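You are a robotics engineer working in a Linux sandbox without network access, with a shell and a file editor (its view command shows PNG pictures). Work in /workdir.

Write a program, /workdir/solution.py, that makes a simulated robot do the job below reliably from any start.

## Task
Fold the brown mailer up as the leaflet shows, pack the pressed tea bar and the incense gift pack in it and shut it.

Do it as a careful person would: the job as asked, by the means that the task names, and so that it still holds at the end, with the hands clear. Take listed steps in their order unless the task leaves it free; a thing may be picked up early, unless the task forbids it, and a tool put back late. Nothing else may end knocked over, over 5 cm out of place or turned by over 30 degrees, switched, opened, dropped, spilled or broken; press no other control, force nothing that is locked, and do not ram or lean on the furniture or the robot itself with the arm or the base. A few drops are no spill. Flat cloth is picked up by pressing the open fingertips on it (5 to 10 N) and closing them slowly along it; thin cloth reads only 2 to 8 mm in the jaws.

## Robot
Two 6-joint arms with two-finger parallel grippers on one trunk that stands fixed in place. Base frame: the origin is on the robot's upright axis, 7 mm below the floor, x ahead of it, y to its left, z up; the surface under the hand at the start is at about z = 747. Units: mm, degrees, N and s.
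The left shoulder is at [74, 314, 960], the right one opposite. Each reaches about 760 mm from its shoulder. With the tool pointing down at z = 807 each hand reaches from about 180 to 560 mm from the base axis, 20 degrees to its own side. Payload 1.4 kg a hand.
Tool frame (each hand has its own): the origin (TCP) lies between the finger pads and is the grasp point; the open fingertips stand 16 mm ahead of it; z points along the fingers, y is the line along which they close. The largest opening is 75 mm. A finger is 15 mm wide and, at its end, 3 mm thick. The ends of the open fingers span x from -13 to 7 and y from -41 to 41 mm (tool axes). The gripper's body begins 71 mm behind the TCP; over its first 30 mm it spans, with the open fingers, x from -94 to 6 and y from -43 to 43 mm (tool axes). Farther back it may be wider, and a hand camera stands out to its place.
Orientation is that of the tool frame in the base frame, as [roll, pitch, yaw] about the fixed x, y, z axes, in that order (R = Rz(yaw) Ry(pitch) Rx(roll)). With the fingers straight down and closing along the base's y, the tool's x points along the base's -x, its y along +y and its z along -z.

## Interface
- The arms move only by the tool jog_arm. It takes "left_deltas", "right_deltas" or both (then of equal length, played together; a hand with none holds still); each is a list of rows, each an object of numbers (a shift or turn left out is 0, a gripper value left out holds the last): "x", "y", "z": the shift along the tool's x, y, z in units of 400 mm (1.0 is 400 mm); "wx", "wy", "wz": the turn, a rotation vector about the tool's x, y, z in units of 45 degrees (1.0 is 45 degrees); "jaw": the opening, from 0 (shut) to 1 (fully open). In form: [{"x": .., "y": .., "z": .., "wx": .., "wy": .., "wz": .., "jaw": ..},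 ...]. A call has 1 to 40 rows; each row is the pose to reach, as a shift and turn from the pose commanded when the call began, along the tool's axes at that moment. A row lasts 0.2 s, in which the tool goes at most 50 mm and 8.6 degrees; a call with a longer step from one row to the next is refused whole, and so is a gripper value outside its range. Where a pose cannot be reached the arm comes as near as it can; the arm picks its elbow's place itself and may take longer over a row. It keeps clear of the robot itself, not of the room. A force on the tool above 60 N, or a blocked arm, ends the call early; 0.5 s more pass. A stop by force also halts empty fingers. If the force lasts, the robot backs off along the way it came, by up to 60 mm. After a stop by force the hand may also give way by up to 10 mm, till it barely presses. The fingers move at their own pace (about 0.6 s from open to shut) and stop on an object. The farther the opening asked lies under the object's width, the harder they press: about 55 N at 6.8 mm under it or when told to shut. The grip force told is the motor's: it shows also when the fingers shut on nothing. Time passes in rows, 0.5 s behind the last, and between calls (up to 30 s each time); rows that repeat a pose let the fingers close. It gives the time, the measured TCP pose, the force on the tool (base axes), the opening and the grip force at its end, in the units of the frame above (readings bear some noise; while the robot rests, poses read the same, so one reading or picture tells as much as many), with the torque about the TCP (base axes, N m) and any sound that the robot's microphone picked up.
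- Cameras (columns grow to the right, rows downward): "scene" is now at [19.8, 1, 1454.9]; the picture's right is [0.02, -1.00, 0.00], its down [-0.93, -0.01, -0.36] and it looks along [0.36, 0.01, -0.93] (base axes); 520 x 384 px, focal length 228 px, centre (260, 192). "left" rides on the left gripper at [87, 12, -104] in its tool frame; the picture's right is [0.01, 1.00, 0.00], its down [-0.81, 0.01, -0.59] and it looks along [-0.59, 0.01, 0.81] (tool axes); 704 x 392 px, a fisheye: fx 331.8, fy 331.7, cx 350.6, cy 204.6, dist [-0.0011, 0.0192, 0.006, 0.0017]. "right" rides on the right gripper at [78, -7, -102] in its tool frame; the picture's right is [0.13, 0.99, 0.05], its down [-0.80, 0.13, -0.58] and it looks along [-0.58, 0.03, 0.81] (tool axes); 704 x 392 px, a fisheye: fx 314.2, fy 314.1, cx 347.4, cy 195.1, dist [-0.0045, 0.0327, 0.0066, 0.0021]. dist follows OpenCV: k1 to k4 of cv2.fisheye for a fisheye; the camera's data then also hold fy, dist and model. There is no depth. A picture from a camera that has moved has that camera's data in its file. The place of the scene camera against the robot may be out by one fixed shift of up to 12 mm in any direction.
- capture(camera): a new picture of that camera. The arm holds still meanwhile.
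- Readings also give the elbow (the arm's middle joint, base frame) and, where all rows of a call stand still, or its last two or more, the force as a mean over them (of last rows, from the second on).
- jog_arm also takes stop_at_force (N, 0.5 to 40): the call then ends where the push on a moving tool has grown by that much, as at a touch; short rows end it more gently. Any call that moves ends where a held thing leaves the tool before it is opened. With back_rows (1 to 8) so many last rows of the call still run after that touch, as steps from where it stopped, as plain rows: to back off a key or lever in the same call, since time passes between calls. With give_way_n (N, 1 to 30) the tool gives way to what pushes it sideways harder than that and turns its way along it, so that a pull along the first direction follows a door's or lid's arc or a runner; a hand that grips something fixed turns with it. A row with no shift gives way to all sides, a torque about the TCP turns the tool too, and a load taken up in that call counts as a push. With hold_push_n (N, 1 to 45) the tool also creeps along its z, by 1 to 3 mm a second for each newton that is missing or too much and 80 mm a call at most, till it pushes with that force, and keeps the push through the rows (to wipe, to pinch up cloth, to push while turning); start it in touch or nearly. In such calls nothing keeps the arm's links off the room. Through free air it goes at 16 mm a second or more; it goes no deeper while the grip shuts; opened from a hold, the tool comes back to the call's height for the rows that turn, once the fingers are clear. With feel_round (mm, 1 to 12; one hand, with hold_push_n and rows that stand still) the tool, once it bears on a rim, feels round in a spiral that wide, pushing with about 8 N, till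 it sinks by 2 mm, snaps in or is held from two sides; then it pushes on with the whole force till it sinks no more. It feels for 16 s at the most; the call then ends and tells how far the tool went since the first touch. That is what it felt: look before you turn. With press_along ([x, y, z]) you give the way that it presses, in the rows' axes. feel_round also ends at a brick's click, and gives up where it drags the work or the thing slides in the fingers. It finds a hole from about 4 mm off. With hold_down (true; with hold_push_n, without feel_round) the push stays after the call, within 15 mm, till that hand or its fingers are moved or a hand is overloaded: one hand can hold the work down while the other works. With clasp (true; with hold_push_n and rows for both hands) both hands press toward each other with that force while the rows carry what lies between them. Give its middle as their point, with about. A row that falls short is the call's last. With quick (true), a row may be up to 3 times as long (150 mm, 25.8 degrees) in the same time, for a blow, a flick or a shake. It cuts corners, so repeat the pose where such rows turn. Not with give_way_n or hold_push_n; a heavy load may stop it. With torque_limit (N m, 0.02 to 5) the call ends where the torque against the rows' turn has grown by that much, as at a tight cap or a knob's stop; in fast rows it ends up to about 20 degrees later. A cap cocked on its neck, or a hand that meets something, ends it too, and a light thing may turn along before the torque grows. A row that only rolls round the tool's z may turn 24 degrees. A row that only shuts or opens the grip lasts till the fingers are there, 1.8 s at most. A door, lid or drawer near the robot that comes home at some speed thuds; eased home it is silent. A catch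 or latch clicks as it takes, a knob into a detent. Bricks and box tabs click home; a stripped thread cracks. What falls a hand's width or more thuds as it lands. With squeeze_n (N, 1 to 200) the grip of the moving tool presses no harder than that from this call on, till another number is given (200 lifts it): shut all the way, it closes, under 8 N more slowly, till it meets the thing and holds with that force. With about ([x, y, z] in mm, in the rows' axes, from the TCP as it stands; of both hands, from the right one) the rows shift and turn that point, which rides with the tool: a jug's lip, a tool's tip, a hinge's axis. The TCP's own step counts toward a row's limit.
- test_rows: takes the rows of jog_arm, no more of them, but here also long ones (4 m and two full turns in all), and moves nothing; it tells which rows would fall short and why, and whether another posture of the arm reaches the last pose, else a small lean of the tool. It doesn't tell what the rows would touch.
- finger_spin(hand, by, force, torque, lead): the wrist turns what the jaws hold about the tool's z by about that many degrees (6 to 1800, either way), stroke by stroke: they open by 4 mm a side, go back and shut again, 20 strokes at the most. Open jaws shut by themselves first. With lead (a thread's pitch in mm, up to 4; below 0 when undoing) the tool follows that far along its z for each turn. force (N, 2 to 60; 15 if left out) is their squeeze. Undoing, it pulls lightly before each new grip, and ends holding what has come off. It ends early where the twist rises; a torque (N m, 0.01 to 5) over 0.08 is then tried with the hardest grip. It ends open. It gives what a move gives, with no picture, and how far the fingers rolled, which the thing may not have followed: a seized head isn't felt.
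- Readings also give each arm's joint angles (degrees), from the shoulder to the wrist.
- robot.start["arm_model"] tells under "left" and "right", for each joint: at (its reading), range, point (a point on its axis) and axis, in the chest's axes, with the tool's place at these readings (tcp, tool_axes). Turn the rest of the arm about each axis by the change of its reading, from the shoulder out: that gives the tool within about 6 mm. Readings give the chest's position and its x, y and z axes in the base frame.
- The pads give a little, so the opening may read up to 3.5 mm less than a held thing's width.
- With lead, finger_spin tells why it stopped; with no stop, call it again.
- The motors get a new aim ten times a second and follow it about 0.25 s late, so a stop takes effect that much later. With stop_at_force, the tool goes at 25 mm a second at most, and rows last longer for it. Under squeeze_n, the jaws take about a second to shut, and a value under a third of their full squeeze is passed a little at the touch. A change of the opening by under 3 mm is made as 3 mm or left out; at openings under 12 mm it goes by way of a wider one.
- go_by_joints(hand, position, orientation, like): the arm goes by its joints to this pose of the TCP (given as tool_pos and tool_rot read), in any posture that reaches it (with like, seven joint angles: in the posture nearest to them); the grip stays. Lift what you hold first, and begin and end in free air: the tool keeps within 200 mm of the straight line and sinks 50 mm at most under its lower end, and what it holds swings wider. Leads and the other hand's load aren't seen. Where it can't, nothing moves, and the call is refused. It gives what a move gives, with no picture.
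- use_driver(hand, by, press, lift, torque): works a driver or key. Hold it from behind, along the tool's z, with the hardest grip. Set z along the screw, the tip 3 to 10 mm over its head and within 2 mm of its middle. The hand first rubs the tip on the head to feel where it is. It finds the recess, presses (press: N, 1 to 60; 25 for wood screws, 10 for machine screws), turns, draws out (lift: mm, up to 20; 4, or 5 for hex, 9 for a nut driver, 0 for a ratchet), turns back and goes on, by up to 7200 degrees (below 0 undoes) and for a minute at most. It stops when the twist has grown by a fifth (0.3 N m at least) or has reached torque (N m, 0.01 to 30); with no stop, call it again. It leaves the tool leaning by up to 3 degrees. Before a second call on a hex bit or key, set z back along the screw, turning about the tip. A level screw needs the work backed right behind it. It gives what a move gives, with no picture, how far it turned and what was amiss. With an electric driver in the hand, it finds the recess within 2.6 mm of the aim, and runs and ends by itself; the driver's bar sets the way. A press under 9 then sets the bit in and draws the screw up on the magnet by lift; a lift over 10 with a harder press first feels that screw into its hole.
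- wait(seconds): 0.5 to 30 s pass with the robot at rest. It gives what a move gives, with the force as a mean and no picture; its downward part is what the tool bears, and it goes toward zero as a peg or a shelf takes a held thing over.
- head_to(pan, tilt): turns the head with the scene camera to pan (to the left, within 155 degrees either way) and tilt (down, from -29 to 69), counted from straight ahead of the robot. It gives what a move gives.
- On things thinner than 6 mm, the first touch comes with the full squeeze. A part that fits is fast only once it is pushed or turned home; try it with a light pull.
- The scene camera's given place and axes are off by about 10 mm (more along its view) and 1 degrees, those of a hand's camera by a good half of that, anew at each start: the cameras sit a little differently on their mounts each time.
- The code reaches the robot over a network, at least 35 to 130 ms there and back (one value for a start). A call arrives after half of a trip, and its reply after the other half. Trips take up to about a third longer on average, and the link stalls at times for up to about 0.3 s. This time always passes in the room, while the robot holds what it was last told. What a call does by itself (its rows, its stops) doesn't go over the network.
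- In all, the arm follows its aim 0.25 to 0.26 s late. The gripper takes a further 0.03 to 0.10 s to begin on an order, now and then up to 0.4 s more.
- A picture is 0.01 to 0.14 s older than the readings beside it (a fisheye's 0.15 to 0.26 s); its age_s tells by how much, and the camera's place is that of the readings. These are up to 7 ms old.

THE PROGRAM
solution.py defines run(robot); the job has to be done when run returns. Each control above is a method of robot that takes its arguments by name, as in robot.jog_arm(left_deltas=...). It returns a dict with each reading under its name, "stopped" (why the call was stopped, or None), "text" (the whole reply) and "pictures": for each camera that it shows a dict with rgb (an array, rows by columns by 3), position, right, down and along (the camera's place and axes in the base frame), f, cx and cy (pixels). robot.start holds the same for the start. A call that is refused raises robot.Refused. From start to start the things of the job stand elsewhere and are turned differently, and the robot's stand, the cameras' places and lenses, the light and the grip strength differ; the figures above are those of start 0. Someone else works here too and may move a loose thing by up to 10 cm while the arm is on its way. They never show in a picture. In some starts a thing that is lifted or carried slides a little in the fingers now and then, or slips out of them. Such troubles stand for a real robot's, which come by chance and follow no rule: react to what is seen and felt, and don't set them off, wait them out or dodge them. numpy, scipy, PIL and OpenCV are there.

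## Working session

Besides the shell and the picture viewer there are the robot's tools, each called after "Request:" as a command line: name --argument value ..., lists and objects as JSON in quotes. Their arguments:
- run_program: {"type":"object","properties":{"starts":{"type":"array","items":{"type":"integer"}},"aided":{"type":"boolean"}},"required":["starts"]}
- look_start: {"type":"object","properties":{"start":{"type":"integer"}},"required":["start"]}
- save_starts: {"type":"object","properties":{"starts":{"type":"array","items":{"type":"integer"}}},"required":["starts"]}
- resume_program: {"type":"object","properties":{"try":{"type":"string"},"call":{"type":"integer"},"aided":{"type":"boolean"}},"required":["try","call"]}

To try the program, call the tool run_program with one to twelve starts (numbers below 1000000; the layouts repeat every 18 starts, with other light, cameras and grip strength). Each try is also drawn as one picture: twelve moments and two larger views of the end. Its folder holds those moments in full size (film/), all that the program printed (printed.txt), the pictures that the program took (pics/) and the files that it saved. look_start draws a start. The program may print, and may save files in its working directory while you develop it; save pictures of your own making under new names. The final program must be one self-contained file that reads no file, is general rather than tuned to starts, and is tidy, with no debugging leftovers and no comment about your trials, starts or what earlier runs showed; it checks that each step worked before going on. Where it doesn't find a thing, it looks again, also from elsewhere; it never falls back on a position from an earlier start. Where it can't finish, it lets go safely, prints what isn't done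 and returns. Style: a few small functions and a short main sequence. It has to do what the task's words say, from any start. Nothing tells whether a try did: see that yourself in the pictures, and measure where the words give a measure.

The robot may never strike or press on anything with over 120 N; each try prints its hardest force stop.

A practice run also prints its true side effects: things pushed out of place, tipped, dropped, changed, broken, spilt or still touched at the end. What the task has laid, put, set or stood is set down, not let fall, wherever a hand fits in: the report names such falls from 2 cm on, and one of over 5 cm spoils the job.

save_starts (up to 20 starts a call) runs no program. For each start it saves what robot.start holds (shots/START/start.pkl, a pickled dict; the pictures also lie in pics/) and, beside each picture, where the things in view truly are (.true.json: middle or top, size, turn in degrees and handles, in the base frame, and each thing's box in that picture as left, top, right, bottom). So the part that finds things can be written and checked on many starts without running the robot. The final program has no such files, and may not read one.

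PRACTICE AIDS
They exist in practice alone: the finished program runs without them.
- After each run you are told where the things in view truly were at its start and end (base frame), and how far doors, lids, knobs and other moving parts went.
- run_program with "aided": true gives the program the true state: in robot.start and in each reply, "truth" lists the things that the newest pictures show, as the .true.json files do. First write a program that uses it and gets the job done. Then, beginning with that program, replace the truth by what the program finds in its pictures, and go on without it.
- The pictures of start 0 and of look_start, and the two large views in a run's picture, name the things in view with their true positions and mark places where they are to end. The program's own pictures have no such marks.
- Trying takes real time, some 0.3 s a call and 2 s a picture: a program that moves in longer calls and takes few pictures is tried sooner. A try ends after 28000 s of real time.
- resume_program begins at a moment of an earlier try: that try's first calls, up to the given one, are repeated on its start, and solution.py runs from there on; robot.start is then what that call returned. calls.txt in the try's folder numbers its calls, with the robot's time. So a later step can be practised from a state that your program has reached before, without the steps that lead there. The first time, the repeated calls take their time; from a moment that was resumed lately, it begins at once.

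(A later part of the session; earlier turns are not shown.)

```bash
cd /workdir && wc -l src/* && cat src/8_job*
```

```text
  100 src/1_math.py
  240 src/2_arm.py
  149 src/3_mailer.py
  370 src/4_vision.py
  231 src/5_cell.py
  565 src/6_moves.py
  135 src/7_goods.py
  176 src/8_job.py
 1966 total


# ---------------------------------------------------------------- the job

def get_ready(cell):
    """Find the blank, calibrate on it, and choose where to turn it and where to work on it."""
    cell.note(cell.robot.head_to(pan=0, tilt=HEAD_TILT))
    cell.park()
    cell.find_blank()
    cell.survey()
    table = cell.table = Table(cell.view(), cell.box)
    central, off_beam = (-abs(GROUND[..., 1]), -24), (2 * GROUND[..., 0], 2 * 384)
    for_wrists = cv2.erode(table.to_leaflet, np.ones((300 // CELL, 1))), 200
    cell.turning_place = table.place_near((385, 0), central, (table.to_edge, 125), (table.to_leaflet, RADIUS + 20))
    cell.work_place = table.place_near((396, 0), central, (table.to_edge, 85), off_beam, for_wrists) + (MIDDLE[1], 0)
    say('places', cell.turning_place, cell.work_place)  #DEV


def make_room(cell):
    """Move the cartons aside if they lie where the blank or the hands will pass."""
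    box, sideways = cell.box, cell.box.placed(cell.turning_place, 180 * round(cell.box.angle['base'] / 180))
    busy = footprint(*way_to(box, cell.turning_place, cell.turning_place, sideways.angle['base']),
                     *way_to(sideways, cell.turning_place, cell.work_place, AWAY))
    for name in (TEA, INCENSE):
        for _ in range(TRIES):
            if at_place(busy, see_good(cell, name).middle) > 110:
                break
            with cell.mishaps():
                put_aside(cell, name, *pick(cell, name), busy)
    cell.park()
    cell.look()


def fold(cell, move, expected, yaw=None, slack=12):
    """Make a move until the creases are seen to stand about as expected."""
    for attempt in range(TRIES + 1):
        if all(cell.box.angle[name] > angle - slack - 3 * max(attempt - 1, 0) for name, angle in expected.items()):
            return
        if attempt == TRIES:
            raise Trouble('the card does not stay folded')
        if yaw is not None:
            carry(cell, yaw)
        with cell.mishaps():
            move(cell)
        cell.look(expected)


def fold_front_and_back(cell):
    sideways = 180 * round(cell.box.angle['base'] / 180)
    fold(cell, pry_front, {'front': 27})
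    fold(cell, raise_front, {'front': 62}, slack=16)
    mark(cell, 'front')  #DEV
    fold(cell, overfold_front, {'front': 82}, sideways)
    mark(cell, 'side')  #DEV
    fold(cell, raise_back, {'back': 60}, sideways, slack=16)
    fold(cell, overfold_back, {'front': 86, 'back': 79}, sideways, slack=7)
    mark(cell, 'back')  #DEV


def fold_ears(cell, sides=(1, -1)):
    def move(cell):
        hold(cell, cell.arm_on(-side), vec(-35 * side, -24, BOARD), leaning(cell.box, -side * X, 20, 12))
        for name in ('back ear', 'front ear'):
            if cell.box.angle[name, side] < 78:
                fold_ear(cell, name, side)
        let_go(cell, cell.arm_on(-side))
    for side in sides:
        fold(cell, move, {('back ear', side): 86, ('front ear', side): 86}, AWAY)


def rolled(side):
    return dict.fromkeys([('outer', side), ('top', side), ('inner', side), 'front', 'back'], 90)


def close_side(cell, side):
    """Roll a raised side flap in and press it home, while the other hand holds the other side."""
    box, arm, holder = cell.box, cell.arm_on(side), cell.arm_on(-side)
    first = box.angle['outer', -side] < 82
    cell.approach({arm: Hinge(box, ('outer', side), -10, forward=15).behind(22, 115, 0, 60)})
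    (press_ears if first else press_home)(cell, -side)
    cell.glance(arm, {'front': 87, 'back': 84})
    if box.angle['outer', side] < 82:
        bend_side(cell, side)
        if first:
            cell.move({holder: holder.aim.but(-Z, gap=26)}, speed=2)
        roll_side(cell, side)
        sink_tabs(cell, side)
        cell.box = cell.box.folded(rolled(side))
    press_home(cell, side)
    let_go(cell, arm, holder)


def close_sides(cell):
    """Roll both side walls in, until their tabs are heard to click and they are seen to stand."""
    mark(cell, 'ears')  #DEV
    for side in (1, -1):
        for _ in range(TRIES):
            if cell.box.angle['outer', side] < 20:
                fold_ears(cell, [side])
            fold(cell, lambda cell: raise_side(cell, side), {('outer', side): 52}, AWAY, slack=20)
            carry(cell, AWAY)
            clicks = cell.clicks
            with cell.mishaps():
                close_side(cell, side)
            cell.look(rolled(side))
            if cell.clicks > clicks and cell.box.angle['outer', side] > 82:
                break
        else:
            raise Trouble('the tabs of a side wall do not go into their slots')
        mark(cell, 'side%d' % side)  #DEV


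def pack(cell, name):
    """Lay a carton in the tray, until it is seen there."""
    for _ in range(TRIES + 2):
        carry(cell, AWAY, slack=1.5)
        with cell.mishaps():
            arm, lean = pick(cell, name)
            if lean:
                put_aside(cell, name, arm, lean, footprint(cell.box))
                continue
            lay_in(cell, name, arm)
        cell.look()
        place = (see_good(cell, name).middle - cell.box.origin) @ cell.box.axes
        say('packed at', place)  #DEV
        if abs(place[0]) < 60 and abs(place[1]) < 45:
            mark(cell, name[:3])  #DEV
            return
    raise Trouble(f'the {name} is not in the mailer')


def fold_wings_and_tuck(cell):
    def wing(cell):
        press_home(cell, -side)
        fold_wing(cell, side)
        let_go(cell, cell.arm_on(-side))
    for side in (1, -1):
        fold(cell, wing, {('wing', side): 89}, AWAY, slack=4.5)
    mark(cell, 'wings')  #DEV
    fold(cell, fold_tuck, {'tuck': 54}, AWAY, slack=20)
    mark(cell, 'tuck')  #DEV


def shut(cell):
    def move(cell):
        if cell.box.angle['lid'] < 35:
            fold_wings_and_tuck(cell)
            carry(cell, AWAY, slack=2)
        shut_lid(cell)
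    fold(cell, move, {'lid': 91, 'tuck': 88}, slack=6)


STEPS = (
    ('find the blank', get_ready),
    ('make room for it', make_room),
    ('fold up the front and back walls', fold_front_and_back),
    ('fold in the ears', fold_ears),
    ('roll the side walls over them', close_sides),
    (f'pack the {TEA}', lambda cell: pack(cell, TEA)),
    (f'pack the {INCENSE}', lambda cell: pack(cell, INCENSE)),
    ('fold the wings and the tuck flap', fold_wings_and_tuck),
    ('shut the lid', shut),
)


def run(robot):
    cell = Cell(robot)
    for done, (_, step) in enumerate(STEPS):
        try:
            step(cell)
        except (Trouble, robot.Refused) as trouble:
            print(f'Stopped: {trouble}. Not done:', '; '.join(name for name, _ in STEPS[done:]))
            cell.back_off()
            break
    with cell.mishaps():
        cell.park()
```

```bash
cd /workdir && cat src/6_moves.py
```

```text
# ---------------------------------------------------------------- handling card

TRIES = 4
AWAY = -90  # the mailer's yaw with its lid away from the robot
NIP, PIN = 15.0, 45.0  # the light squeeze that lifts a flap by its edge, and the press beside it
SETTLE = 15.0  # seconds in which a crease that is held takes its set


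class Hinge:
    """A crease that lies on the table, and hand poses in the plane in which its flap swings."""

    def __init__(self, box, panel, along=0.0, camera=None, forward=0.0):
        _, crease, way, outline = PANELS[panel]
        self.box, self.way = box, vec(*way, 0)
        self.spindle = np.cross(self.way, Z)
        self.point = vec(*crease, BOARD / 2) + along * abs(self.spindle)
        self.length = ((vec(*outline) - crease) @ way).max()
        camera = self.spindle * np.sign(self.spindle @ box.near) if camera is None else camera
        self.upright = rot(forward * np.cross(Z, camera)) @ axes(-Z, camera)

    def turn(self, angle):
        return rot(angle * self.spindle)

    def tip(self, out, up, lean, gap=0.0, inward=0.0):
        """The outer fingertip so far out from the crease, with the hand leaning outward."""
        return self.box.hand(self.point + out * self.way + up * Z, self.turn(-lean) @ self.upright,
                             gap, -inward * self.way, self.way)

    def behind(self, angle, radius, force=0.0, lean=48.0):
        """Shut fingertips pushing on the flap's outer face."""
        turn = self.turn(angle)
        return self.box.hand(self.point + turn @ (radius * self.way - BOARD * Z),
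                             self.turn(-lean) @ self.upright, push=force * turn @ Z)

    def spanning(self, tilt=0.0, gap=75.0, back=5.0, up=0.0, press=0.0, edge=(0, 0)):
        """One fingertip pressing behind the crease, the other pushing the edge in and up."""
        point = self.point - back * self.way + (BOARD / 2 + up) * Z
        pose = self.box.hand(point, self.turn(tilt - 3.5) @ self.upright, gap, -press * Z, -self.way)
        turn = self.box.axes @ self.turn(tilt)
        return pose.pushing(turn @ (edge[1] * Z - edge[0] * self.way), self.box.at(*point) + gap * turn @ self.way)

    def nipping(self):
        return self.spanning(0, self.length + 10, 8, press=PIN - 4, edge=(2, -4))


def nip_and_tilt(cell, arm, hinge, most):
    """Bend a flat flap up a little: span it, nip it lightly by its edge and tilt the hand.

    The edge stays on the outer fingertip only while the inner one presses too hard to slide.
    """
    span, wide, back = hinge.spanning, hinge.length, 8
    cell.move({arm: [span(back=67 - wide, up=up) for up in (12, -1)]}, speed=10)
    cell.move({arm: [span(back=67 - wide, press=26, edge=(0, -4)), hinge.nipping()]}, speed=2)
    cell.grip(arm, 0, NIP)
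    for tilt, rest in ((8, 0), (15, 5), (most, 30), (most / 2, 0)):
        if arm.read.gap > wide - 12:
            back = arm.read.gap + 1 - wide
            pose = span(tilt, wide + back, back, press=np.interp(tilt, (14, 30), (PIN, 32)),
                        edge=(2.5, min(tilt / 7, 3)))
            cell.move({arm: eased(arm, pose).but(gap=0)}, turn=1.2, rest=rest)
    arm.aim = arm.aim.but(gap=arm.read.gap + 3)
    cell.move({arm: span(most / 2, wide + back + 6, back, press=20)}, speed=5, squeeze_n=200)
    cell.move({arm: [span(most / 2, wide + back + 6, back, up) for up in (0, 6)]}, speed=6)
    cell.move({arm: [span(back=67 - wide, up=up) for up in (15, 75)]}, speed=15, rest=1)


def pry(cell, arm, panel, along, camera, enough):
    """Pry a flap up in strokes; each finds a better hold on the edge than the last, and goes farther."""
    cell.approach({arm: Hinge(cell.box, panel, along, camera).spanning(back=10, up=75)})
    for _ in range(6):
        hinge, before = Hinge(cell.box, panel, along, camera), max(cell.box.angle[panel], 0)
        if before > enough or room(cell, arm, hinge.nipping()) < -2:
            break
        most = min(18 + 2 * before, 30 + np.clip(arm.margin(hinge.spanning(32)), -6, 2))
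        nip_and_tilt(cell, arm, hinge, most)
        cell.glance(arm, {panel: before + most / 3})


def leaning(box, way, lean, forward=0.0):
    """Tool axes with the camera toward the robot and the hand leaning one way and forward."""
    return rot(lean * np.cross(Z, way)) @ rot(forward * np.cross(Z, box.near)) @ axes(-Z, box.near)


def hold(cell, arm, point, tool, force=22.0, coming=80 * Z):
    """Press the card to the table with shut fingertips."""
    box = cell.box
    cell.approach({arm: box.hand(point + coming, tool)})
    cell.move({arm: [box.hand(point + 12 * Z, tool), box.hand(point - Z, tool)]}, speed=12)
    cell.move({arm: eased(arm, box.hand(point, tool, push=-force * Z))})


def let_go(cell, *arms):
    """Stop pressing, lift the hands a little and draw them back, but not toward the robot."""
    def path(pose):
        back = np.maximum(10 * Z - 100 * pose.R[:, 2], (0, -100, 0))
        return [pose, pose.but(15 * Z), pose.but(back)]
    cell.move({arm: path(arm.aim.but(push=np.zeros(6))) for arm in arms}, speed=15)


def carry(cell, yaw, slack=1.0):
    """Slide the mailer by its front wall to its place for work at this yaw, with new grasps as needed."""
    def grasp(box, along, side, gap=0, up=2):
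        slant = 0.42 * gap * cosd(box.angle['front'])
        return box.hand(vec(along, -55 - slant, 18 + up), axes(-Z, side * X), gap)

    def reach(arm, along, side):
        for count, box in enumerate(stages):
            over_lid = box.angle['back'] > 20 and unit(arm.shoulder - box.origin) @ box.axes[:, 1] > -0.2
            if over_lid or room(cell, arm, grasp(box, along, side, 60)) < 4:
                return count - abs(along) / 100
        return len(stages) - abs(along) / 100

    middle, near = (cell.work_place, 20) if yaw == AWAY else (cell.turning_place, 32)
    over = max(65, *(cell.box.on(('inner', side), 224 * side, 0)[2] + 5 for side in (1, -1)))
    for _ in range(7):
        box = cell.box
        turned, away = abs(wrap(yaw - box.angle['base'])), norm(box.placed(middle, yaw).origin - box.origin)
        if turned < 7 * slack and away < near * slack:
            return
        stages = way_to(box, cell.turning_place, middle, yaw)
        arm, *where = max(itertools.product(cell.arms, (-70, -25, 25, 70), (1, -1)), key=lambda o: reach(*o))
        stages = stages[:math.ceil(reach(arm, *where))]
        say('carry', arm.name, where, len(stages))  #DEV
        if len(stages) < 2:
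            break
        with cell.mishaps():
            cell.park(cell.other(arm))
            cell.approach({arm: grasp(box, *where, 70, over)})
            cell.move({arm: [grasp(box, *where, 70, 0), grasp(box, *where, 0, 0)]}, speed=8, rest=3)
            if arm.read.gap > 1:
                cell.move({arm: [grasp(stage, *where) for stage in stages]}, speed=12, turn=4)
                box = cell.box = stages[-1]
            cell.move({arm: [grasp(box, *where, *end) for end in ((0, 0), (60, 0), (60, over))]}, speed=10)
        cell.look()
    raise Trouble('the mailer cannot be brought to the work place')


def way_to(box, turning_place, middle, yaw):
    """The mailer at stages of its way; it makes any large turn at the turning place."""
    start, turn = box.at(*MIDDLE)[:2], wrap(yaw - box.angle['base'])
    corners = [(*start, yaw - turn), (*middle, yaw)]
    if abs(turn) > 20:
        corners[1:1] = (*turning_place, yaw - turn), (*turning_place, yaw)
    stages = [box]
    for a, b in zip(vec(*corners), corners[1:]):
        count = 2 + int(abs((b - a) / (40, 40, 8)).max())
        stages += [box.placed(stage, stage[2]) for stage in np.linspace(a, b, count)[1:]]
    return stages


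def as_told(arm, pose):
    """The pose that is commanded in order to push so."""
    return arm.nominal(arm.motors(arm.links(pose), 0, pose.push)).but(gap=pose.gap)


def strain(arm, pose):
    """How far a pressing arm lags behind its command, as a share of what it may without counting as blocked."""
    order = as_told(arm, pose)
    return max(norm(order.p - pose.p) / 200, *abs(arm.solve(order) - arm.links(pose)) / 25)


def eased(arm, pose):
    """The pose with no harder a push than the arm can give."""
    return pose.but(push=pose.push * min(1.04 / strain(arm, pose), 1))


def room(cell, arm, *poses):
    """How much the poses leave to the arm's limits, the table, the leaflet and the robot's cross beam."""
    orders = [as_told(arm, pose) for pose in poses]
    real, told = (np.vstack([part for pose in each for part in hand_parts(pose)[2:]]) for each in (poses, orders))
    return min(arm.margin(*poses), 56 - 50 * max(strain(arm, pose) for pose in poses),
               real[:, 2].min() - cell.box.origin[2] - 8,
               min(cell.off_leaflet(arm, pose) for pose in poses) - 4,
               np.maximum(told[:, 0] - 180, abs(told[:, 1]) - 450).min())


def extents(arm, *poses):
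    """How far each piece of the arm extends in many directions, as it stands and as it is told."""
    ways = unit(block(*[range(-2, 3)] * 3))
    return np.array([(part @ ways.T).max(0) for pose in poses for each in (pose, as_told(arm, pose))
                     for part in hand_parts(each) + arm_parts(arm, each)[1:]])


def gap_between(one, other):
    return -(one[:, None] + other[:, ::-1]).min(2).max()


def front_options(cell, box):
    """The ways to work on the flat front wall, each with the room that it leaves."""
    for arm, along, side in itertools.product(cell.arms, (-30, 30, -75, 75), (1, -1)):
        hinge = Hinge(box, 'front', along, side * X)
        yield room(cell, arm, hinge.nipping(), hinge.spanning(28)), arm, hinge


def shove(cell):
    """Push the flat blank by an edge, so that its front wall comes within reach and turns sideways."""
    box = cell.box

    def stroke(point, way, distance):
        arm = cell.left if box.at(*point)[1] > 0 else cell.right
        tool = axes(-Z, box.axes.T @ vec(-0.3, arm.side, 0))
        stages = ((-18, 60, 0), (-18, 0, 0), (-15, 0, 5),
                  (distance - 5, 0, 5), (distance - 8, 2, 0), (distance - 8, 80, 0))
        return arm, *(box.hand(point + on * way + up * Z, tool, push=force * (way / 2 - Z))
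                      for on, up, force in stages)

    def worth(point, way, distance):
        lever = np.cross(Z, point - 30 * Y) / 150
        shift = np.linalg.solve(np.eye(3) + np.outer(lever, lever), distance * way)
        after = box.placed(box.at(*MIDDLE + shift), box.angle['base'] + math.degrees(lever @ shift / 150))
        space = min(max(option[0] for option in front_options(cell, after)), 18)
        on_leaflet = np.mean(at_place(cell.table.to_leaflet, after.outline()) < 6)
        awkward = max(3 - room(cell, *stroke(point, way, distance)), 0)
        return space - abs(wrap(after.angle['base'], 180)) / 4 - 300 * on_leaflet - 10 * awkward - distance / 15
    edges = [(vec(side * u, v, 0), vec(side * way[0], way[1], 0)) for side in (1, -1)
             for u, v, way in ((190, 51, -Y), (190, -51, Y), (224, 30, -X), (224, -30, -X), (137, 178, -X))]
    best = max([(*edge, distance) for edge in edges for distance in (35, 65, 95)], key=lambda option: worth(*option))
    arm, first, *path = stroke(*best)
    say('shove', arm.name, *best, worth(*best))  #DEV
    cell.park(cell.other(arm))
    cell.approach({arm: first})
    cell.move({arm: path}, speed=8)


def pry_front(cell):
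    """Bring the front wall within reach, and pry it up."""
    for _ in range(TRIES):
        space, arm, hinge = max(front_options(cell, cell.box), key=lambda option: min(option[0], 20))
        if space > 4:
            break
        shove(cell)
        cell.look()
    else:
        raise Trouble('the front wall is out of reach')
    say('pry', arm.name, hinge.point, hinge.upright[:, 0], space)  #DEV
    cell.park(cell.other(arm))
    pry(cell, arm, 'front', hinge.point[0], hinge.upright[:, 0], 18)


def push_and_hold(cell):
    """The best pair of ways for one hand to push the front wall and the other to hold the base behind it."""
    box, pushes, holds = cell.box, [], {arm: [] for arm in cell.arms}
    for (_, arm, hinge), lean in itertools.product(front_options(cell, box), (0, 8)):
        poses = hinge.tip(66, 75, lean / 2, 75), hinge.tip(62, 0, lean, 72), hinge.tip(-10, 36, lean, 35, 5.5)
        pushes.append((min(room(cell, arm, *poses), 8) + lean / 8, extents(arm, *poses), arm, hinge, lean))
    for arm, u, way, lean, camera in itertools.product(
            cell.arms, range(-60, 61, 20), (X, X + Y, Y, Y - X, -X), (45, 30), (X, -X, -Y)):
        point, tool = vec(u, 32, BOARD), rot(lean * np.cross(Z, unit(way))) @ axes(-Z, camera)
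        pose = box.hand(point, tool, push=-26 * Z)
        space = min(room(cell, arm, pose, box.hand(point + 80 * Z, tool)), 8)
        holds[arm].append((space, extents(arm, pose), point, tool))

    def worth(push, hold):
        return push[0] + hold[0] + min(gap_between(push[1], hold[1]), 20) / 2 - abs(push[3].point - hold[2])[0] / 20
    pairs = [(push, hold) for push in pushes for hold in holds[cell.other(push[2])] if min(push[0], hold[0]) > -5]
    if not pairs:
        raise Trouble('there is no room for both hands')
    push, hold = max(pairs, key=lambda pair: worth(*pair))
    say('push', push[2].name, push[3].point[0], round(push[3].upright[0, 0]), push[4], round(push[0]), 'hold', hold[2][0], hold[3][:, 2], hold[3][:, 0], float(hold[0]), 'gap', round(gap_between(push[1], hold[1])))  #DEV
    return *push[2:], *hold[2:]


def raise_front(cell):
    """Push the front wall upright while the other hand holds the base."""
    arm, hinge, lean, point, tool = push_and_hold(cell)
    low = 4 - lean / 3
    hold(cell, cell.other(arm), point, tool, 26)
    cell.approach({arm: hinge.tip(66, 75, lean / 2, 75)})
    cell.move({arm: hinge.tip(66, low, lean / 2, 75)}, speed=10)
    stages = (52, low, 66, 4), (44, 14, 45, 4.5), (28, 24, 35, 4), (3, 33, 35, 4.5), (-10, 36, 35, 5.5)
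    cell.move({arm: [hinge.tip(out, up, lean, gap, force) for out, up, gap, force in stages]}, speed=5)
    cell.wait(SETTLE)
    cell.move({arm: [hinge.tip(45, up, lean / 2, 60) for up in (35, 90)]}, speed=10)
    cell.withdraw([arm])
    let_go(cell, cell.other(arm))


def sideways_arm(cell, way):
    """The arm on the side to which one of the mailer's directions points."""
    return cell.left if cell.box.axes[1] @ way > 0 else cell.right


def overfold_front(cell):
    """Fold the front wall far past upright, so that it springs back to standing."""
    hinge = Hinge(cell.box, 'front', 25 * cell.box.near[0])
    arm = sideways_arm(cell, hinge.way)
    hold(cell, cell.other(arm), vec(hinge.point[0], 30, BOARD), leaning(cell.box, Y, 50))
    cell.approach({arm: hinge.tip(75, 70, 55)})
    cell.move({arm: [hinge.tip(70, 28, 55), hinge.behind(50, 42, 0, 55)]}, speed=12)
    cell.follow([{arm: hinge.behind(angle, 46, angle / 22, 55)} for angle in (90, 115, 138)], speed=8)
    cell.wait(SETTLE)
    cell.move({arm: [hinge.behind(110, 46, 3, 55), hinge.behind(80, 46, 0, 55), hinge.tip(90, 80, 55)]}, speed=10)
    let_go(cell, cell.other(arm))


def raise_back(cell):
    """Slide the fingers under the tuck flap and the lid, and push the back wall up from below."""
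    arm, along = sideways_arm(cell, Y), 25 * cell.box.near[0]
    if cell.box.angle['back'] < 10:
        pry(cell, arm, 'tuck', along, None, 7)
    box, hinge = cell.box, Hinge(cell.box, 'back', along)
    hold(cell, cell.other(arm), vec(hinge.point[0], -8, BOARD), leaning(box, -Y, 28))
    cell.approach({arm: hinge.tip(228, 70, 48)})
    up, lean = (28, 72) if box.angle['tuck'] < 16 else (9, 61)
    under = (224, 2, 50), (207, 2, 54), (201, up + 4, lean), (154, up, lean)
    rising = ((14, 151, 1, 72), (27, 147, 1.2, 77), (33, 127, 1.5, 80), (37, 103, 1.8, 80), (43, 80, 2.5, 78),
              (52, 66, 3, 76), (70, 50, 3.5, 66), (90, 46, 4, 66), (116, 46, 6, 66))
    cell.move({arm: [hinge.tip(*stage) for stage in under] + [hinge.behind(*stage) for stage in rising]}, speed=8)
    cell.wait(SETTLE)
    cell.move({arm: [hinge.behind(90, 46, 3, 66), hinge.behind(50, 50, 0, 68)]}, speed=12)
    let_go(cell, cell.other(arm))


def overfold_back(cell):
    """Press the back wall far over, against a hand on the front wall."""
    front, back = (Hinge(cell.box, wall, 25 * cell.box.near[0]) for wall in ('front', 'back'))
    arm = sideways_arm(cell, back.way)
    cell.move({cell.other(arm): [front.tip(40, 85, 50), front.tip(40, 50, 60)]})
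    cell.check()

    def pressing(back_angle, radius, front_angle, force):
        return {arm: back.behind(back_angle, radius, force, 66),
                cell.other(arm): front.behind(front_angle, radius + 6, force, 64)}
    for stage in ((60, 44, 80, 0), (78, 40, 100, 2.5), (90, 37, 114, 4.5)):
        cell.move(pressing(*stage), speed=6)
    cell.follow([pressing(*stage) for stage in ((105, 36, 125, 6), (120, 36, 133, 7), (136, 36, 138, 8))], speed=6)
    cell.wait(SETTLE)
    for stage in ((110, 35, 110, 4), (80, 34, 80, 0), (45, 47, 45, 0)):
        cell.move(pressing(*stage), speed=8)


def fold_ear(cell, name, side):
    """Push an ear far round with shut fingertips, so that it springs back to square."""
    box, arm, ear = cell.box, cell.arm_on(side), (name, side)
    end = 1 if name == 'back ear' else -1

    def behind(angle, height, radius=38, off=0):
        folded = box.folded({ear: angle})
        tool = leaning(box, side * X, 45, np.interp(angle, (0, 100), (14, 30) if end > 0 else (0, 12)))
        point, inner = (folded.on(ear, side * (95 + radius), end * (54 + height), z) for z in (0, 1))
        reach = abs((inner - point) @ tool) @ (6, 2.5, 0) + off
        return box.hand(point - reach * (inner - point), tool, push=(inner - point) * angle / 60 * (off == 0))
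    rest = box.angle[ear]
    cell.approach({arm: behind(rest, 58, 85, 22)})
    cell.move({arm: behind(rest, 26, off=22)}, speed=12)
    for stage in ((30, 26), (60, 26), (90, 22), (115, 16), (135, 10)):
        cell.move({arm: behind(*stage)}, speed=8)
    cell.wait(SETTLE)
    cell.move({arm: [behind(110, 8), behind(80, 7, off=3), behind(90, 35, 45, 70)]}, speed=10)
    cell.box = box.folded({ear: 86})


def level_tool(side):
    """Tool axes, from one side of the mailer, in which the fingers' long edges lie level."""
    return axes(vec(-side * sind(47), 0, -cosd(47)), Z)


def across(box, side, v, z, gap, press=0.0):
    """Both fingers lying across the top of one side of the tray."""
    pose = box.hand(vec(side * 78, v, z + 3), level_tool(side), gap)
    return pose.pushing(-press * Z, box.at(side * 95, v, z))


def press_ears(cell, side):
    """Hold the front and back walls upright, and the mailer down, with a finger across each ear."""
    box, arm = cell.box, cell.arm_on(side)

    def on_ears(share, up=0.0, press=0.0):
        folded = box.folded({wall: box.angle[wall] + share * (90 - box.angle[wall]) for wall in ('front', 'back')})
        front = folded.on(('front ear', side), side * 133, -102.4)
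        back = folded.on(('back ear', side), side * 133, 102.4)
        return across(box, side, (front[1] + back[1]) / 2 + 1, max(front[2], back[2]) + up,
                      back[1] - front[1] - 3, press)
    cell.approach({arm: on_ears(0, 40).but(box.axes @ X * side * 90)})
    cell.move({arm: [on_ears(0, 30), on_ears(0, 8)]}, speed=15)
    cell.follow([{arm: on_ears(share, 0, press)} for share, press in ((0, 3), (0.45, 8), (0.9, 14))], speed=3)


def press_home(cell, side):
    """Press on a rolled side wall: its tabs go into their slots, and the mailer is held."""
    box, arm = cell.box, cell.arm_on(side)
    cell.approach({arm: across(box, side, -18, 100, 40).but(box.axes @ X * side * 90)})
    cell.move({arm: [across(box, side, -18, z, 40) for z in (85, 72)]}, speed=15)
    cell.move({arm: [across(box, side, -18, 63, 40, press) for press in (3, 20)]}, speed=3)


def raise_side(cell, side):
    """Hold the tray by its front wall and push a side flap upright.

    To let the fingertips under a flap that lies flat, the tray is tipped.
    """
    box, arm, helper = cell.box, cell.arm_on(side), cell.arm_on(-side)
    hinge = Hinge(box, ('outer', side), -10, forward=15)

    def grasp(gap, up=0.0, tip=0.0, press=0.0):
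        turn, pivot = rot(-side * tip * Y), vec(-98 * side, 0, 0)
        point = box.on('front', -28 * side, -84) + up * Z
        return box.hand(pivot + turn @ (point - pivot), turn @ rot(5 * X) @ axes(-Z, -side * X), gap, -press * Z)
    cell.approach({helper: grasp(50, 60), arm: hinge.tip(138, 50, 48)})
    cell.move({helper: [grasp(50), grasp(0)], arm: hinge.tip(136, 3, 48)}, speed=10, rest=3)
    cell.check()
    cell.move({helper: grasp(0, 5, 5)}, turn=2)
    cell.move({arm: hinge.tip(108, 3, 48)}, speed=8)
    cell.move({helper: [grasp(0), grasp(0, press=15)]}, speed=10, turn=2)
    stages = (15, 108, 1, 52), (35, 98, 1.5, 60), (55, 88, 2, 60), (75, 60, 3, 55), (96, 52, 4, 48)
    cell.move({arm: [hinge.behind(*stage) for stage in stages]}, speed=12)
    cell.wait(SETTLE / 2)
    cell.move({arm: [hinge.behind(60, 55, 1, 60), hinge.behind(30, 90, 0, 60)]}, speed=12)
    cell.move({helper: [grasp(0), grasp(50), grasp(50, 125)]}, speed=12)


def astride(box, side, inner, outer, push=(0, 0)):
    """One fingertip on either side of a side wall, each at its (u, z); the inner one pushes."""
    out, down = np.subtract(outer, inner) * (1, -1)
    return box.hand(vec(side * inner[0], -8, inner[1]), leaning(box, side * X, atan2d(down, out), 30),
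                    math.hypot(out, down), (side * push[0], 0, push[1]), -side * X)


def bend_side(cell, side):
    """Push a raised side flap on over the ears.

    A push close above the wall's first crease bends that one before the second.
    """
    box, arm = cell.box, cell.arm_on(side)
    hinge = Hinge(box, ('outer', side), -10, forward=15)
    if box.angle['top', side] + box.angle['inner', side] > 50:
        path = [astride(box, side, (u - 48, z), (u, 42)) for u, z in ((230, 95), (160, 95), (114, 88))]
        cell.move({arm: path}, speed=12)
    else:
        cell.move({arm: [hinge.behind(55, 88, 0, 60), hinge.behind(80, 83, 2, 48)]}, speed=12)
        for stage in (((103, 83), (129, 60), (-3, -1)), ((94, 82), (120, 59), (-6, -4)),
                      ((85, 76), (113, 51), (-5, -7))):
            cell.move({arm: astride(box, side, *stage)}, speed=4)
    cell.move({arm: astride(box, side, (82, 62), (110, 40), (-2, -10))}, speed=4)
    cell.wait(SETTLE / 2)


def roll_side(cell, side):
    """Bend the inner wall down, and pinch the two walls together.

    The hand rocks outward as it pinches, which lifts the tabs over the floor.
    """
    box, arm = cell.box, cell.arm_on(side)

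    def pinching(lean, z):
        return box.hand(vec(side * 93, -8, z), leaning(box, side * X, lean, 30))
    for stage in (((58, 62), (102, 38)), ((56, 46), (101, 32)),
                  ((62, 28), (101, 24)), ((72, 19), (101, 19)), ((76, 17), (101, 17))):
        cell.move({arm: astride(box, side, *stage)}, speed=6)
    for _ in range(3):
        cell.move({arm: pinching(12, 22)}, speed=2, turn=2, rest=3)
        cell.move({arm: pinching(0, 20)}, turn=3)
        if 6.5 < arm.read.gap < 10.5:
            return
    raise Trouble('the side wall is not rolled in')


def sink_tabs(cell, side):
    """Rock the pinch inward: the inner fingertip draws the inner wall down, and its tabs into their slots."""
    box, arm, squeeze = cell.box, cell.arm_on(side), 32.0
    low, high = vec(side * 90, -4, 25), vec(side * 100, -24, 60)
    outward = squeeze * side * box.axes @ X

    def rocked(lean, slack=0.0):
        tool = leaning(box, side * X, -lean, 30)
        return box.hand(low, tool, abs((high - low) @ tool[:, 1]) + slack, finger=-side * X)
    for lean in (4, 10, 16, 22):
        pose = rocked(lean).pushing(outward - 12 * Z, box.at(*low)).pushing(-outward, box.at(*high))
        cell.move({arm: pose.but(gap=0)}, turn=1.5, squeeze_n=squeeze)
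    snap(cell, 's')  #DEV
    cell.wait(5)
    cell.move({arm: rocked(18, 10).but(-4 * unit(outward))}, speed=2, squeeze_n=200)
    way_out = (75, 35), (75, 115), (160, 115)
    cell.move({arm: [astride(box, side, (u, z), (u + 42, z)) for u, z in way_out]}, speed=10)


def fold_wing(cell, side):
    """Push a wing round with one finger, and pinch it toward the lid, which the other finger backs."""
    box, arm, wing = cell.box, cell.arm_on(side), ('wing', side)

    def behind(angle, lid, height, radius=37, off=0):
        point, inner = (box.folded({wing: angle, 'lid': lid}).on(wing, side * (87 + radius), 113 + height, z - off)
                        for z in (0, 1))
        push = (inner - point) * (1, angle < 90, 1) * (1 + angle / 50) * (off == 0)
        point = point + vec(4 * side, 3 * (angle < 90), 0)
        return box.hand(point, level_tool(side), max(57 - point[1], 20), push, finger=-Y)
    rest = box.angle[wing], box.angle['lid']
    cell.approach({arm: behind(*rest, 42, 75, 16)})
    cell.move({arm: behind(*rest, 42, off=16)}, speed=12)
    for stage in ((25, 12, 42), (50, 12, 44), (75, 8, 50), (100, 2, 58), (120, 0, 60), (144 + rest[0] / 10, 0, 60)):
        cell.move({arm: behind(*stage)}, speed=6)
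    cell.wait(SETTLE)
    snap(cell, 's', arm.name[0])  #DEV
    cell.move({arm: [behind(110, 0, 60), behind(85, 0, 60, off=3), behind(85, 0, 60, off=70)]}, speed=10)


def hold_ledge(cell):
    """Hold the tray down by the top of its left wall, clear of the lid's way."""
    hold(cell, cell.left, vec(-95, -10, 62), leaning(cell.box, -X, 42), 20, vec(-45, 0, 60))


def fold_tuck(cell):
    """Take the tuck flap by its faces and bend it forward."""
    box, arm = cell.box, cell.right

    def holding(tuck, lid, gap=0, radius=18):
        point = box.folded({'tuck': tuck, 'lid': lid}).on('tuck', 20, 217.6 + radius)
        return box.hand(point, rot((tuck + lid) * X) @ rot(12 * Y) @ axes(-Z, X), gap)
    rest = box.angle['tuck'] + 15, box.angle['lid']
    hold_ledge(cell)
    cell.approach({arm: holding(70, 0, 70, 90)})
    cell.move({arm: [holding(*rest, 70, 70), holding(*rest, 70)]}, speed=12)
    cell.grip(arm, 0)
    for stage in ((50, -5), (75, -10), (98, -14)):
        cell.move({arm: holding(*stage)}, turn=3)
    cell.wait(SETTLE)
    cell.move({arm: [holding(60, -3), holding(60, -3, 50, 20), holding(60, -3, 50, 80)]}, speed=12, turn=4)
    let_go(cell, cell.left)


def shut_lid(cell):
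    """Bend the tuck flap under, take it and the lid between the fingers, swing them in, and press.

    The flap is bent no farther than it must be to pass the front wall: its spring keeps the lid shut.
    """
    box, arm, along = cell.box, cell.right, -15
    hinge = box.on('lid', along, 113)

    def fork(point, finger, lean, gap, inward, onward):
        radial, tool = unit(hinge - point), rot(lean * X) @ rot(22 * Y) @ axes(-Z, X)
        return {arm: box.hand(point - 2 * tool[:, 2], tool, gap,
                              inward * radial + onward * np.cross(radial, X), finger * Y)}

    def on_tuck(tuck, lid, lean, gap, inward=0.0, onward=0.0, radius=36, off=0.0):
        point = box.folded({'tuck': tuck, 'lid': lid}).on('tuck', along, 217.6 + radius, -off)
        return fork(point, -1, lean, gap, inward, onward)

    def on_both(tuck, lid):
        lean = max(min(lid - 25, 32), upright)
        return on_tuck(tuck, lid, lean, 37.5 / cosd(lid - lean), 3.5, 3.2)

    def on_lid(lid, lean, gap, onward):
        return fork(box.folded({'lid': lid}).on('lid', along, 183, 0), 1, lean, gap, 0, onward)
    tuck, lid = box.angle['tuck'], box.angle['lid']
    upright, swing = max(lid - 22, 0), []
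    hold_ledge(cell)
    if lid < 66:
        above = on_tuck(tuck, lid, 10 + upright, 50, radius=38, off=30)
        cell.approach({arm: above[arm].but(box.axes @ vec(0, -50, 10))})
        for stage in (above, on_tuck(tuck, lid, 8 + upright, 50, radius=40)):
            cell.move(stage, speed=12)
        cell.move(on_tuck(75, upright + 12, upright + 4, 50, 2.5, 0.5, 35), speed=5)
        cell.move(on_tuck(95, upright + 15, upright, 50, 4.5, 0.6, 32), speed=5)
        swing = [on_both(108, angle) for angle in np.linspace(upright + 18, 50, 4)]
        swing += [on_both(113, 56), on_both(113, 67)]
    else:
        cell.approach({arm: on_lid(lid, 20, 50, 0)[arm].but(50 * Z)})
    cell.follow(swing + [on_lid(74, 20, 50, 3), on_lid(82, 0, 56, 3)], 22, speed=5, turn=3)
    snap(cell, 's', 'r')  #DEV
    cell.move(on_lid(90, -5, 56, 13), speed=5, turn=3)
    cell.wait(2 * SETTLE)
    let_go(cell, arm)
    let_go(cell, cell.left)
```

```bash
cd /workdir && cat src/5_cell.py src/3_mailer.py
```

```text
# ---------------------------------------------------------------- seeing and calibrating

CLEAR = 960.0  # a height at which the hands pass over the table
HEAD_TILT = 62
# Where the hands look at the blank from: ahead, to their own side, up; fingers and camera.
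SURVEY = (
    (-30, 130, 150, (0.1, -0.3, -1), (-1, 0, 0)),
    (0, 60, 110, (0.3, 0.2, -1), (-0.3, 1, 0)),
    (40, 30, 110, (-0.3, -0.1, -1), (-1, -1, 0)),
    (-40, 150, 80, (0, -1, -1), (-1, 0, 0)),
    (70, 60, 90, (0.2, -0.3, -1), (0, 1, 0)),
    (-110, -20, 80, (-0.5, -0.3, -1), (0, 1, 0)),
    (-20, -60, 80, (0, 0, -1), (-1, 0, 0)),
    (-60, 120, 80, (0.2, 0.4, -1), (-1, -1.5, 0)),
)


class Cell(Rig):
    """The robot with what it knows of the table and the mailer."""

    def __init__(self, robot):
        super().__init__(robot)
        self.box, self.head, self.table = Mailer((400, 0, 740), 0), None, None
        self.turning_place = self.work_place = None

    def arm_on(self, side):
        """The arm on the mailer's right (1) or left (-1), with its lid away from the robot."""
        return self.right if side > 0 else self.left

    def other(self, arm):
        return self.left if arm is self.right else self.right

    def view(self, arm=None):
        """A new picture from a hand, or from the head."""
        name = arm.name if arm else 'scene'
        view = View(self.robot.capture(camera=name)['pictures'][name])
        if arm is None:
            view.eye, view.axes, view.tones = self.head or (view.eye, view.axes, None)
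            view.pivot, view.doubt = vec(380, 0, 740), vec(0.7, 0.7, 0.7, 0.3, 0.3, 0.1)
            view.hide(block((0, 172), (-420, 420), (830, 892)))
        elif arm.mount:
            self.place_view(view, arm, arm.pose)
        else:
            return view
        if self.table:
            view.on_table = cv2.fillPoly(0 * view.on_table, [view.project(self.table.outline).astype(np.int32)], 1)
        for other in self.arms:
            parts = hand_parts(other.pose) + arm_parts(other, other.pose)
            for part in parts[:3] if other is arm else parts:
                view.hide(part)
        return view

    @staticmethod
    def place_view(view, arm, pose):
        view.eye, view.axes = pose.p + pose.R @ arm.mount[0], pose.R @ arm.mount[1]
        view.pivot, view.doubt = pose.p, vec(1.5, 1.5, 1.0, 0.3, 0.3, 0.3)

    def rest_pose(self, arm):
        return Pose(vec(250, 400 * arm.side, CLEAR), DOWN)

    def park(self, *arms):
        """Take hands straight up and then out to their sides."""
        arms = arms or self.arms
        self.move({arm: arm.aim.but(Z * max(CLEAR - 60 - arm.aim.p[2], 0)) for arm in arms})
        self.swing({arm: self.rest_pose(arm) for arm in arms}, rest=1)

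    @contextmanager
    def mishaps(self):
        """Where something goes wrong within, give the move up and back off."""
        try:
            yield
        except (Trouble, self.robot.Refused) as mishap:
            say('MISHAP', mishap)  #DEV
            print('Backing off:', mishap)
            self.back_off()

    def back_off(self):
        """Set down what is carried, let go and draw both hands back along their fingers."""
        for arm in self.arms:
            try:
                if arm.aim.gap == 0 and arm.read.gap > 25 and arm.aim.p[2] > self.box.origin[2] + 25:
                    self.withdraw([arm])
                    self.move({arm: arm.aim.but((self.box.origin + 9 - arm.aim.p) * Z)}, speed=10)
                pose = arm.aim.but(push=np.zeros(6), gap=min(arm.read.gap + 8, 75))
                away = 70 * (pose.p[2] < CLEAR - 40) * unit(Z - 2 * pose.R[:, 2])
                self.move({arm: pose.but(Z)}, rest=4)
                self.move({arm: pose.but(away + Z)}, speed=12, squeeze_n=200)
            except (Trouble, self.robot.Refused):
                self.anchor(arm)

    def off_leaflet(self, arm, pose):
        """How far a hand and its wrist stay from the leaflet, which leans back."""
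        points = np.vstack(hand_parts(pose) + arm_parts(arm, pose)[2:])
        return at_place(self.table.to_leaflet, points - 0.3 * (points - self.box.origin)[:, 2:] * X).min()

    def aside(self, arm, pose):
        """Much the same pose out at the arm's own side of the mailer, where it can turn freely."""
        _, y, z = pose.p - self.box.origin
        if arm.side * y > 160:
            return pose
        for back in range(0, 100, 20):
            q = arm.nearest(pose.but(vec(-back, 200 * arm.side - y, max(80 - z, 0))))
            outside = arm.true_pose(q.clip(LIMITS[0] + 5, LIMITS[1] - 5), 0).but(gap=pose.gap)
            if self.off_leaflet(arm, outside) > 25:
                break
        return outside

    def withdraw(self, arms):
        poses = {arm: self.aside(arm, arm.aim) for arm in arms}
        if any(pose is not arm.aim for arm, pose in poses.items()):
            self.move(poses)

    def approach(self, goals):
        """Bring hands in from their sides."""
        self.withdraw(goals)
        self.swing({arm: self.aside(arm, goal) for arm, goal in goals.items()})
        if any(goal is not arm.aim for arm, goal in goals.items()):
            self.move(goals)
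        self.check()

    def check(self):
        """Make sure that the mailer still lies as last seen."""
        if missing(self.view(), self.box) > 1800:
            raise Trouble('the mailer has moved')

    def glance(self, arm, folds):
        """Follow a small shift of the mailer, from where the hands are."""
        box = self.box.folded(folds)
        count, _ = fit(box, [self.view(), self.view(arm)], doubts(8, 2, dict.fromkeys(folds, 6), 3))
        say('  glance', count, box.origin - self.box.origin, box.angle['base'], *[(sn(n), round(box.angle[n]), round(SPY.A.get(n, -99))) for n in folds])  #DEV
        if count > 120:
            self.box = box

    def lookout(self, arm, ahead, aside, up):
        """A pose from which a hand sees the mailer from its own side."""
        x, y, z = self.box.at(0, 20, up) + aside * arm.side * Y
        far_out = max(abs(y) - 360, 0)
        return Pose(vec(np.clip(x, 330, 440) + ahead - far_out / 2, y, z),
                    rot(-15 * arm.side * X) @ axes(-Z, vec(-far_out, 400 * arm.side, 0)))

    def look(self, expected=()):
        """See where the mailer lies and how it is folded, from other places where that fails."""
        self.withdraw(self.arms)
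        for ahead, aside, up, turns in ((10, 280, 150, 40), (-50, 310, 210, 180), (40, 340, 180, 180)):
            self.swing({arm: self.lookout(arm, ahead, aside, up) for arm in self.arms}, rest=2)
            views = [self.view(), *map(self.view, self.arms)]
            seen = estimate(views, self.box, dict(expected), range(-turns, turns + 1, 4))
            if seen:
                self.box = seen
                return
        raise Trouble('the mailer cannot be made out')

    def find_blank(self):
        """Find the flat blank with the head, turning it where that fails. Gives how far it has moved."""
        for pan in (None, -25, 25):
            if pan:
                self.note(self.robot.head_to(pan=pan, tilt=HEAD_TILT))
                self.head = None
            view, before = self.view(), self.box.outline()
            score, found = search_place(view, self.box, range(-180, 180, 4))
            if score > 0.42:
                fit(found, [view], doubts(20, 5, height=0 if self.head else 15))
                self.box = found
                return norm(view.project(before) - view.project(found.outline())).max() * 800 / view.lens['f']
        raise Trouble('the flat blank is not in sight')

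    def survey(self):
        """Look at the flat blank from several poses, and learn the arms' and cameras' errors."""
        shots, middle = [], self.box.at(0, 30, 0)
        for arm in self.arms:
            for ahead, aside, up, fingers, camera in SURVEY:
                flip = vec(1, arm.side, 1)
                place = vec(np.clip(middle[0] + ahead, 290, 460), middle[1] + aside * arm.side, middle[2] + up)
                pose = Pose(place, axes(flip * fingers, flip * camera))
                while arm.margin(pose) < 5 and pose.p[1] * arm.side < 250:
                    pose = pose.but(15 * arm.side * Y)
                if arm.margin(pose) >= 5:
                    self.swing({arm: pose}, rest=2)
                    shots.append((arm, self.view(arm), arm.read, arm.way, arm.pose))
            self.park(arm)
        if self.find_blank() > 12:
            return self.survey()
        for arm in self.arms:
            if not arm.mount:
                self.learn_mount(arm, [shot for shot in shots if shot[0] is arm])
        sightings = []
        for arm, view, read, way, pose in shots:
            self.place_view(view, arm, pose)
            for part in hand_parts(pose)[:3]:
                view.hide(part)
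            view.pivot, view.doubt = view.eye, vec(12, 12, 10, 3, 3, 3)
            if fit(self.box, [view], doubts(), (60, 45, 30, 20, 12, 8, 5, 3, 3))[0] > 70:
                tool = view.axes @ arm.mount[1].T
                tip = view.eye - tool @ arm.mount[0] - self.box.origin
                sightings.append((arm, arm.solve(read), way, Pose(tip @ self.box.axes, self.box.axes.T @ tool)))
        if any(sum(arm is seer for seer, *_ in sightings) < 2 for arm in self.arms):
            raise Trouble('the hands cannot make the blank out')
        self.calibrate(sightings)

    @staticmethod
    def learn_mount(arm, shots):
        _, first, read, _, _ = shots[0]
        view = View(first.lens | {'rgb': np.mean([shot[1].rgb for shot in shots], 0)})
        view.eye, view.axes = (view.eye - read.p) @ read.R, read.R.T @ view.axes
        arm.mount = find_mount(view, read.gap)

    def calibrate(self, sightings):
        """Fit the arms' errors and the blank's place to the sightings, and the head's camera to the blank."""
        def unpack(unknowns):
            errors = dict(zip(self.arms, unknowns[4:].reshape(2, -1) * ARM_DOUBT))
            return Mailer(unknowns[:3], unknowns[3]), errors

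        def misses(unknowns):
            (blank, errors), result = unpack(unknowns), [unknowns[4:]]
            for arm, q, way, seen in sightings:
                pose, seen = arm.true_pose(q, way, errors=errors[arm]), blank.hand(seen.p, seen.R)
                result += [(pose.p - seen.p + 25 * (pose.R - seen.R)[:, 2]) / vec(1.6, 1.6, 0.8),
                           turn_of(pose.R @ seen.R.T) / 0.35]
            return np.concatenate(result)
        start = np.r_[self.box.origin, self.box.angle['base'], np.zeros(2 * len(ARM_DOUBT))]
        unknowns = least_squares(misses, start, loss='soft_l1', f_scale=2.5, x_scale='jac', max_nfev=12).x
        self.misses = misses(unknowns)  #DEV
        self.box, errors = unpack(unknowns)
        for arm in self.arms:
            arm.errors = errors[arm]
            arm.aim = arm.pose.but(gap=arm.aim.gap)
        self.head = None
        view = self.view()
        view.pivot, view.doubt = view.eye, vec(10, 10, 14, 1, 1, 1)
        fit(self.box, [view], doubts(), (45, 30, 20, 12, 6, 4, 3))
        self.head = view.eye, view.axes, view.tones
# ---------------------------------------------------------------- the mailer

BOARD = 3.0
MIDDLE, RADIUS = vec(0, 42, 0), 242.0  # the circle round the flat blank


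def mirrored(half):
    return half + [(-u, v) for u, v in half[::-1]]


def cutting_pattern():
    """For each panel: its parent, a point on its crease, the way it extends, and its outline."""
    ear = [(94.9, 57.5), (140, 57.5), (144, 61), (144, 96.5), (119, 110), (94.9, 111.5)]
    panels = {
        'base': (None, (0, 0), (0, 1), mirrored([(98.4, -54), (98.4, 54)])),
        'front': ('base', (0, -54), (0, -1),
                  mirrored([(4, -103.8), (8.7, -108), (10, -113), (94.9, -113), (94.9, -54)])),
        'back': ('base', (0, 54), (0, 1), mirrored([(94.9, 54), (94.9, 113)])),
        'lid': ('back', (0, 113), (0, 1), mirrored([(86.8, 113), (86.8, 217.6)])),
        'tuck': ('lid', (0, 217.6), (0, 1),
                 mirrored([(82.3, 217.6), (82.3, 252), (79.7, 261), (73, 268), (64, 271)])),
    }
    for side in (1, -1):
        for name, parent, u, outline in (
                ('front ear', 'front', 94.9, [(u, -v) for u, v in ear[::-1]]),
                ('back ear', 'back', 94.9, ear),
                ('outer', 'base', 98.4, [(98.4, -55.5), (157.3, -55.5), (157.3, 55.5), (98.4, 55.5)]),
                ('top', ('outer', side), 157.3, [(157.3, -52), (164.2, -52), (164.2, 52), (157.3, 52)]),
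                ('inner', ('top', side), 164.2,
                 [(164.2, -52), (221, -48.5), (221, -39), (224, -37), (224, -20), (221, -18), (221, 18),
                  (224, 20), (224, 37), (221, 39), (221, 48.5), (164.2, 52)]),
                ('wing', 'lid', 86.8,
                 [(86.8, 116), (100, 119.5), (112, 129), (124.5, 143), (137, 162), (137, 195), (86.8, 212)])):
            panels[name, side] = (parent, (side * u, 0), (side, 0),
                                  [(side * a, b) for a, b in outline[::side]])
    return panels


PANELS = cutting_pattern()
NAMES = list(PANELS)


def panel_map():
    """A picture of the flat blank, two pixels to the millimetre, that holds each panel's number."""
    picture = np.full((1200, 1200), 255, np.uint8)
    for number, (_, _, _, outline) in enumerate(PANELS.values()):
        cv2.fillPoly(picture, [np.round(2 * vec(*outline) + 600).astype(np.int32)], number)
    return picture


def rim_samples(step=4.0):
    """Points along all rims and creases, with their directions and their panels' numbers."""
    found = []
    for number, (_, _, _, outline) in enumerate(PANELS.values()):
        corners = np.c_[outline, np.full(len(outline), BOARD / 2)]
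        for a, b in zip(corners, np.roll(corners, -1, 0)):
            count = int(norm(b - a) / step)
            found += [(a + (b - a) * (k + 0.5) / count, unit(b - a), number) for k in range(count)]
    return [np.array(column) for column in zip(*found)]


def carries(crease, panel):
    return panel is not None and (panel == crease or carries(crease, PANELS[panel][0]))


PANEL_MAP = panel_map()
RIM, RIM_WAY, RIM_PANEL = rim_samples()
CARRIED = np.array([[carries(crease, panel) for crease in NAMES] for panel in NAMES])


class Mailer:
    """Where the mailer is and how far each crease is folded; the angle of 'base' is its yaw."""

    def __init__(self, origin, yaw):
        self.origin = vec(*origin)
        self.angle = dict.fromkeys(NAMES, 0.0) | {'base': yaw}

    def folded(self, angles=()):
        other = Mailer(self.origin, 0)
        other.angle = self.angle | dict(angles)
        return other

    @property
    def axes(self):
        return rot(self.angle['base'] * Z)

    @property
    def near(self):
        """The one of its own axes that points toward the robot."""
        return rot(-90 * round(self.angle['base'] / 90) * Z) @ -X

    def placed(self, middle, yaw):
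        """The same mailer with the middle of its blank elsewhere."""
        other = self.folded({'base': yaw})
        other.origin = vec(*middle[:2], self.origin[2]) - other.axes @ MIDDLE
        return other

    def at(self, u, v, z):
        return self.origin + self.axes @ vec(u, v, z)

    def frames(self):
        """For each panel the turn and shift that take points of the flat blank into the room."""
        frames = {'base': (self.axes, self.origin)}
        for name, (parent, crease, way, _) in list(PANELS.items())[1:]:
            turn, shift = frames[parent]
            pivot, fold = vec(*crease, BOARD / 2), rot(self.angle[name] * vec(way[1], -way[0], 0))
            frames[name] = turn @ fold, shift + turn @ (pivot - fold @ pivot)
        return frames

    def on(self, panel, u, v, z=BOARD / 2):
        """Where a point of the flat blank is now, in the mailer's axes."""
        turn, shift = self.frames()[panel]
        return self.axes.T @ (shift + turn @ vec(u, v, z) - self.origin)

    def hand(self, point, tool, gap=0.0, push=(0, 0, 0), finger=None):
        """A pose given in the mailer's axes. With finger, it places the tip that lies that way."""
        aside = 0 if finger is None else np.sign(dot(tool[:, 1], finger)) * gap / 2
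        pose = Pose(self.at(*(point - aside * tool[:, 1])), self.axes @ tool, gap)
        return pose.pushing(self.axes @ vec(*push), self.at(*point))

    def depth(self, eye, rays):
        """How far along each ray the card is met first (infinite for none)."""
        nearest = np.full(rays.shape[:-1], np.inf)
        for number, (turn, shift) in enumerate(self.frames().values()):
            start, way = (eye - shift) @ turn, rays @ turn
            for face in (0, BOARD):
                far = (face - start[2]) / (way[..., 2] + 1e-9)
                cell = (2 * (start[:2] + far[..., None] * way[..., :2]) + 600.5).clip(0, 1199).astype(int)
                met = (PANEL_MAP[cell[..., 1], cell[..., 0]] == number) & (far > 0)
                nearest = np.where(met, np.minimum(nearest, far), nearest)
        return nearest

    def outline(self):
        turns, shifts = (np.array(column)[RIM_PANEL] for column in zip(*self.frames().values()))
        return shifts + np.einsum('nij,nj->ni', turns, RIM)

    def rims(self):
        """The rim points in the room: places, directions, panel normals, and motion per unknown."""
        turns, shifts = map(np.array, zip(*self.frames().values()))
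        creases = np.array([(*panel[1], BOARD / 2) for panel in PANELS.values()])
        spindles = np.array([Z] + [(way[1], -way[0], 0) for _, _, way, _ in list(PANELS.values())[1:]])
        pivots = shifts + np.einsum('nij,nj->ni', turns, creases)
        spindles = np.radians(np.einsum('nij,nj->ni', turns, spindles))
        turns, points = turns[RIM_PANEL], self.outline()
        by_angle = np.cross(spindles, points[:, None] - pivots) * CARRIED[RIM_PANEL][..., None]
        motion = np.concatenate([np.tile(np.eye(3), (len(points), 1, 1)), by_angle], 1)
        return points, np.einsum('nij,nj->ni', turns, RIM_WAY), turns[:, :, 2], motion
```

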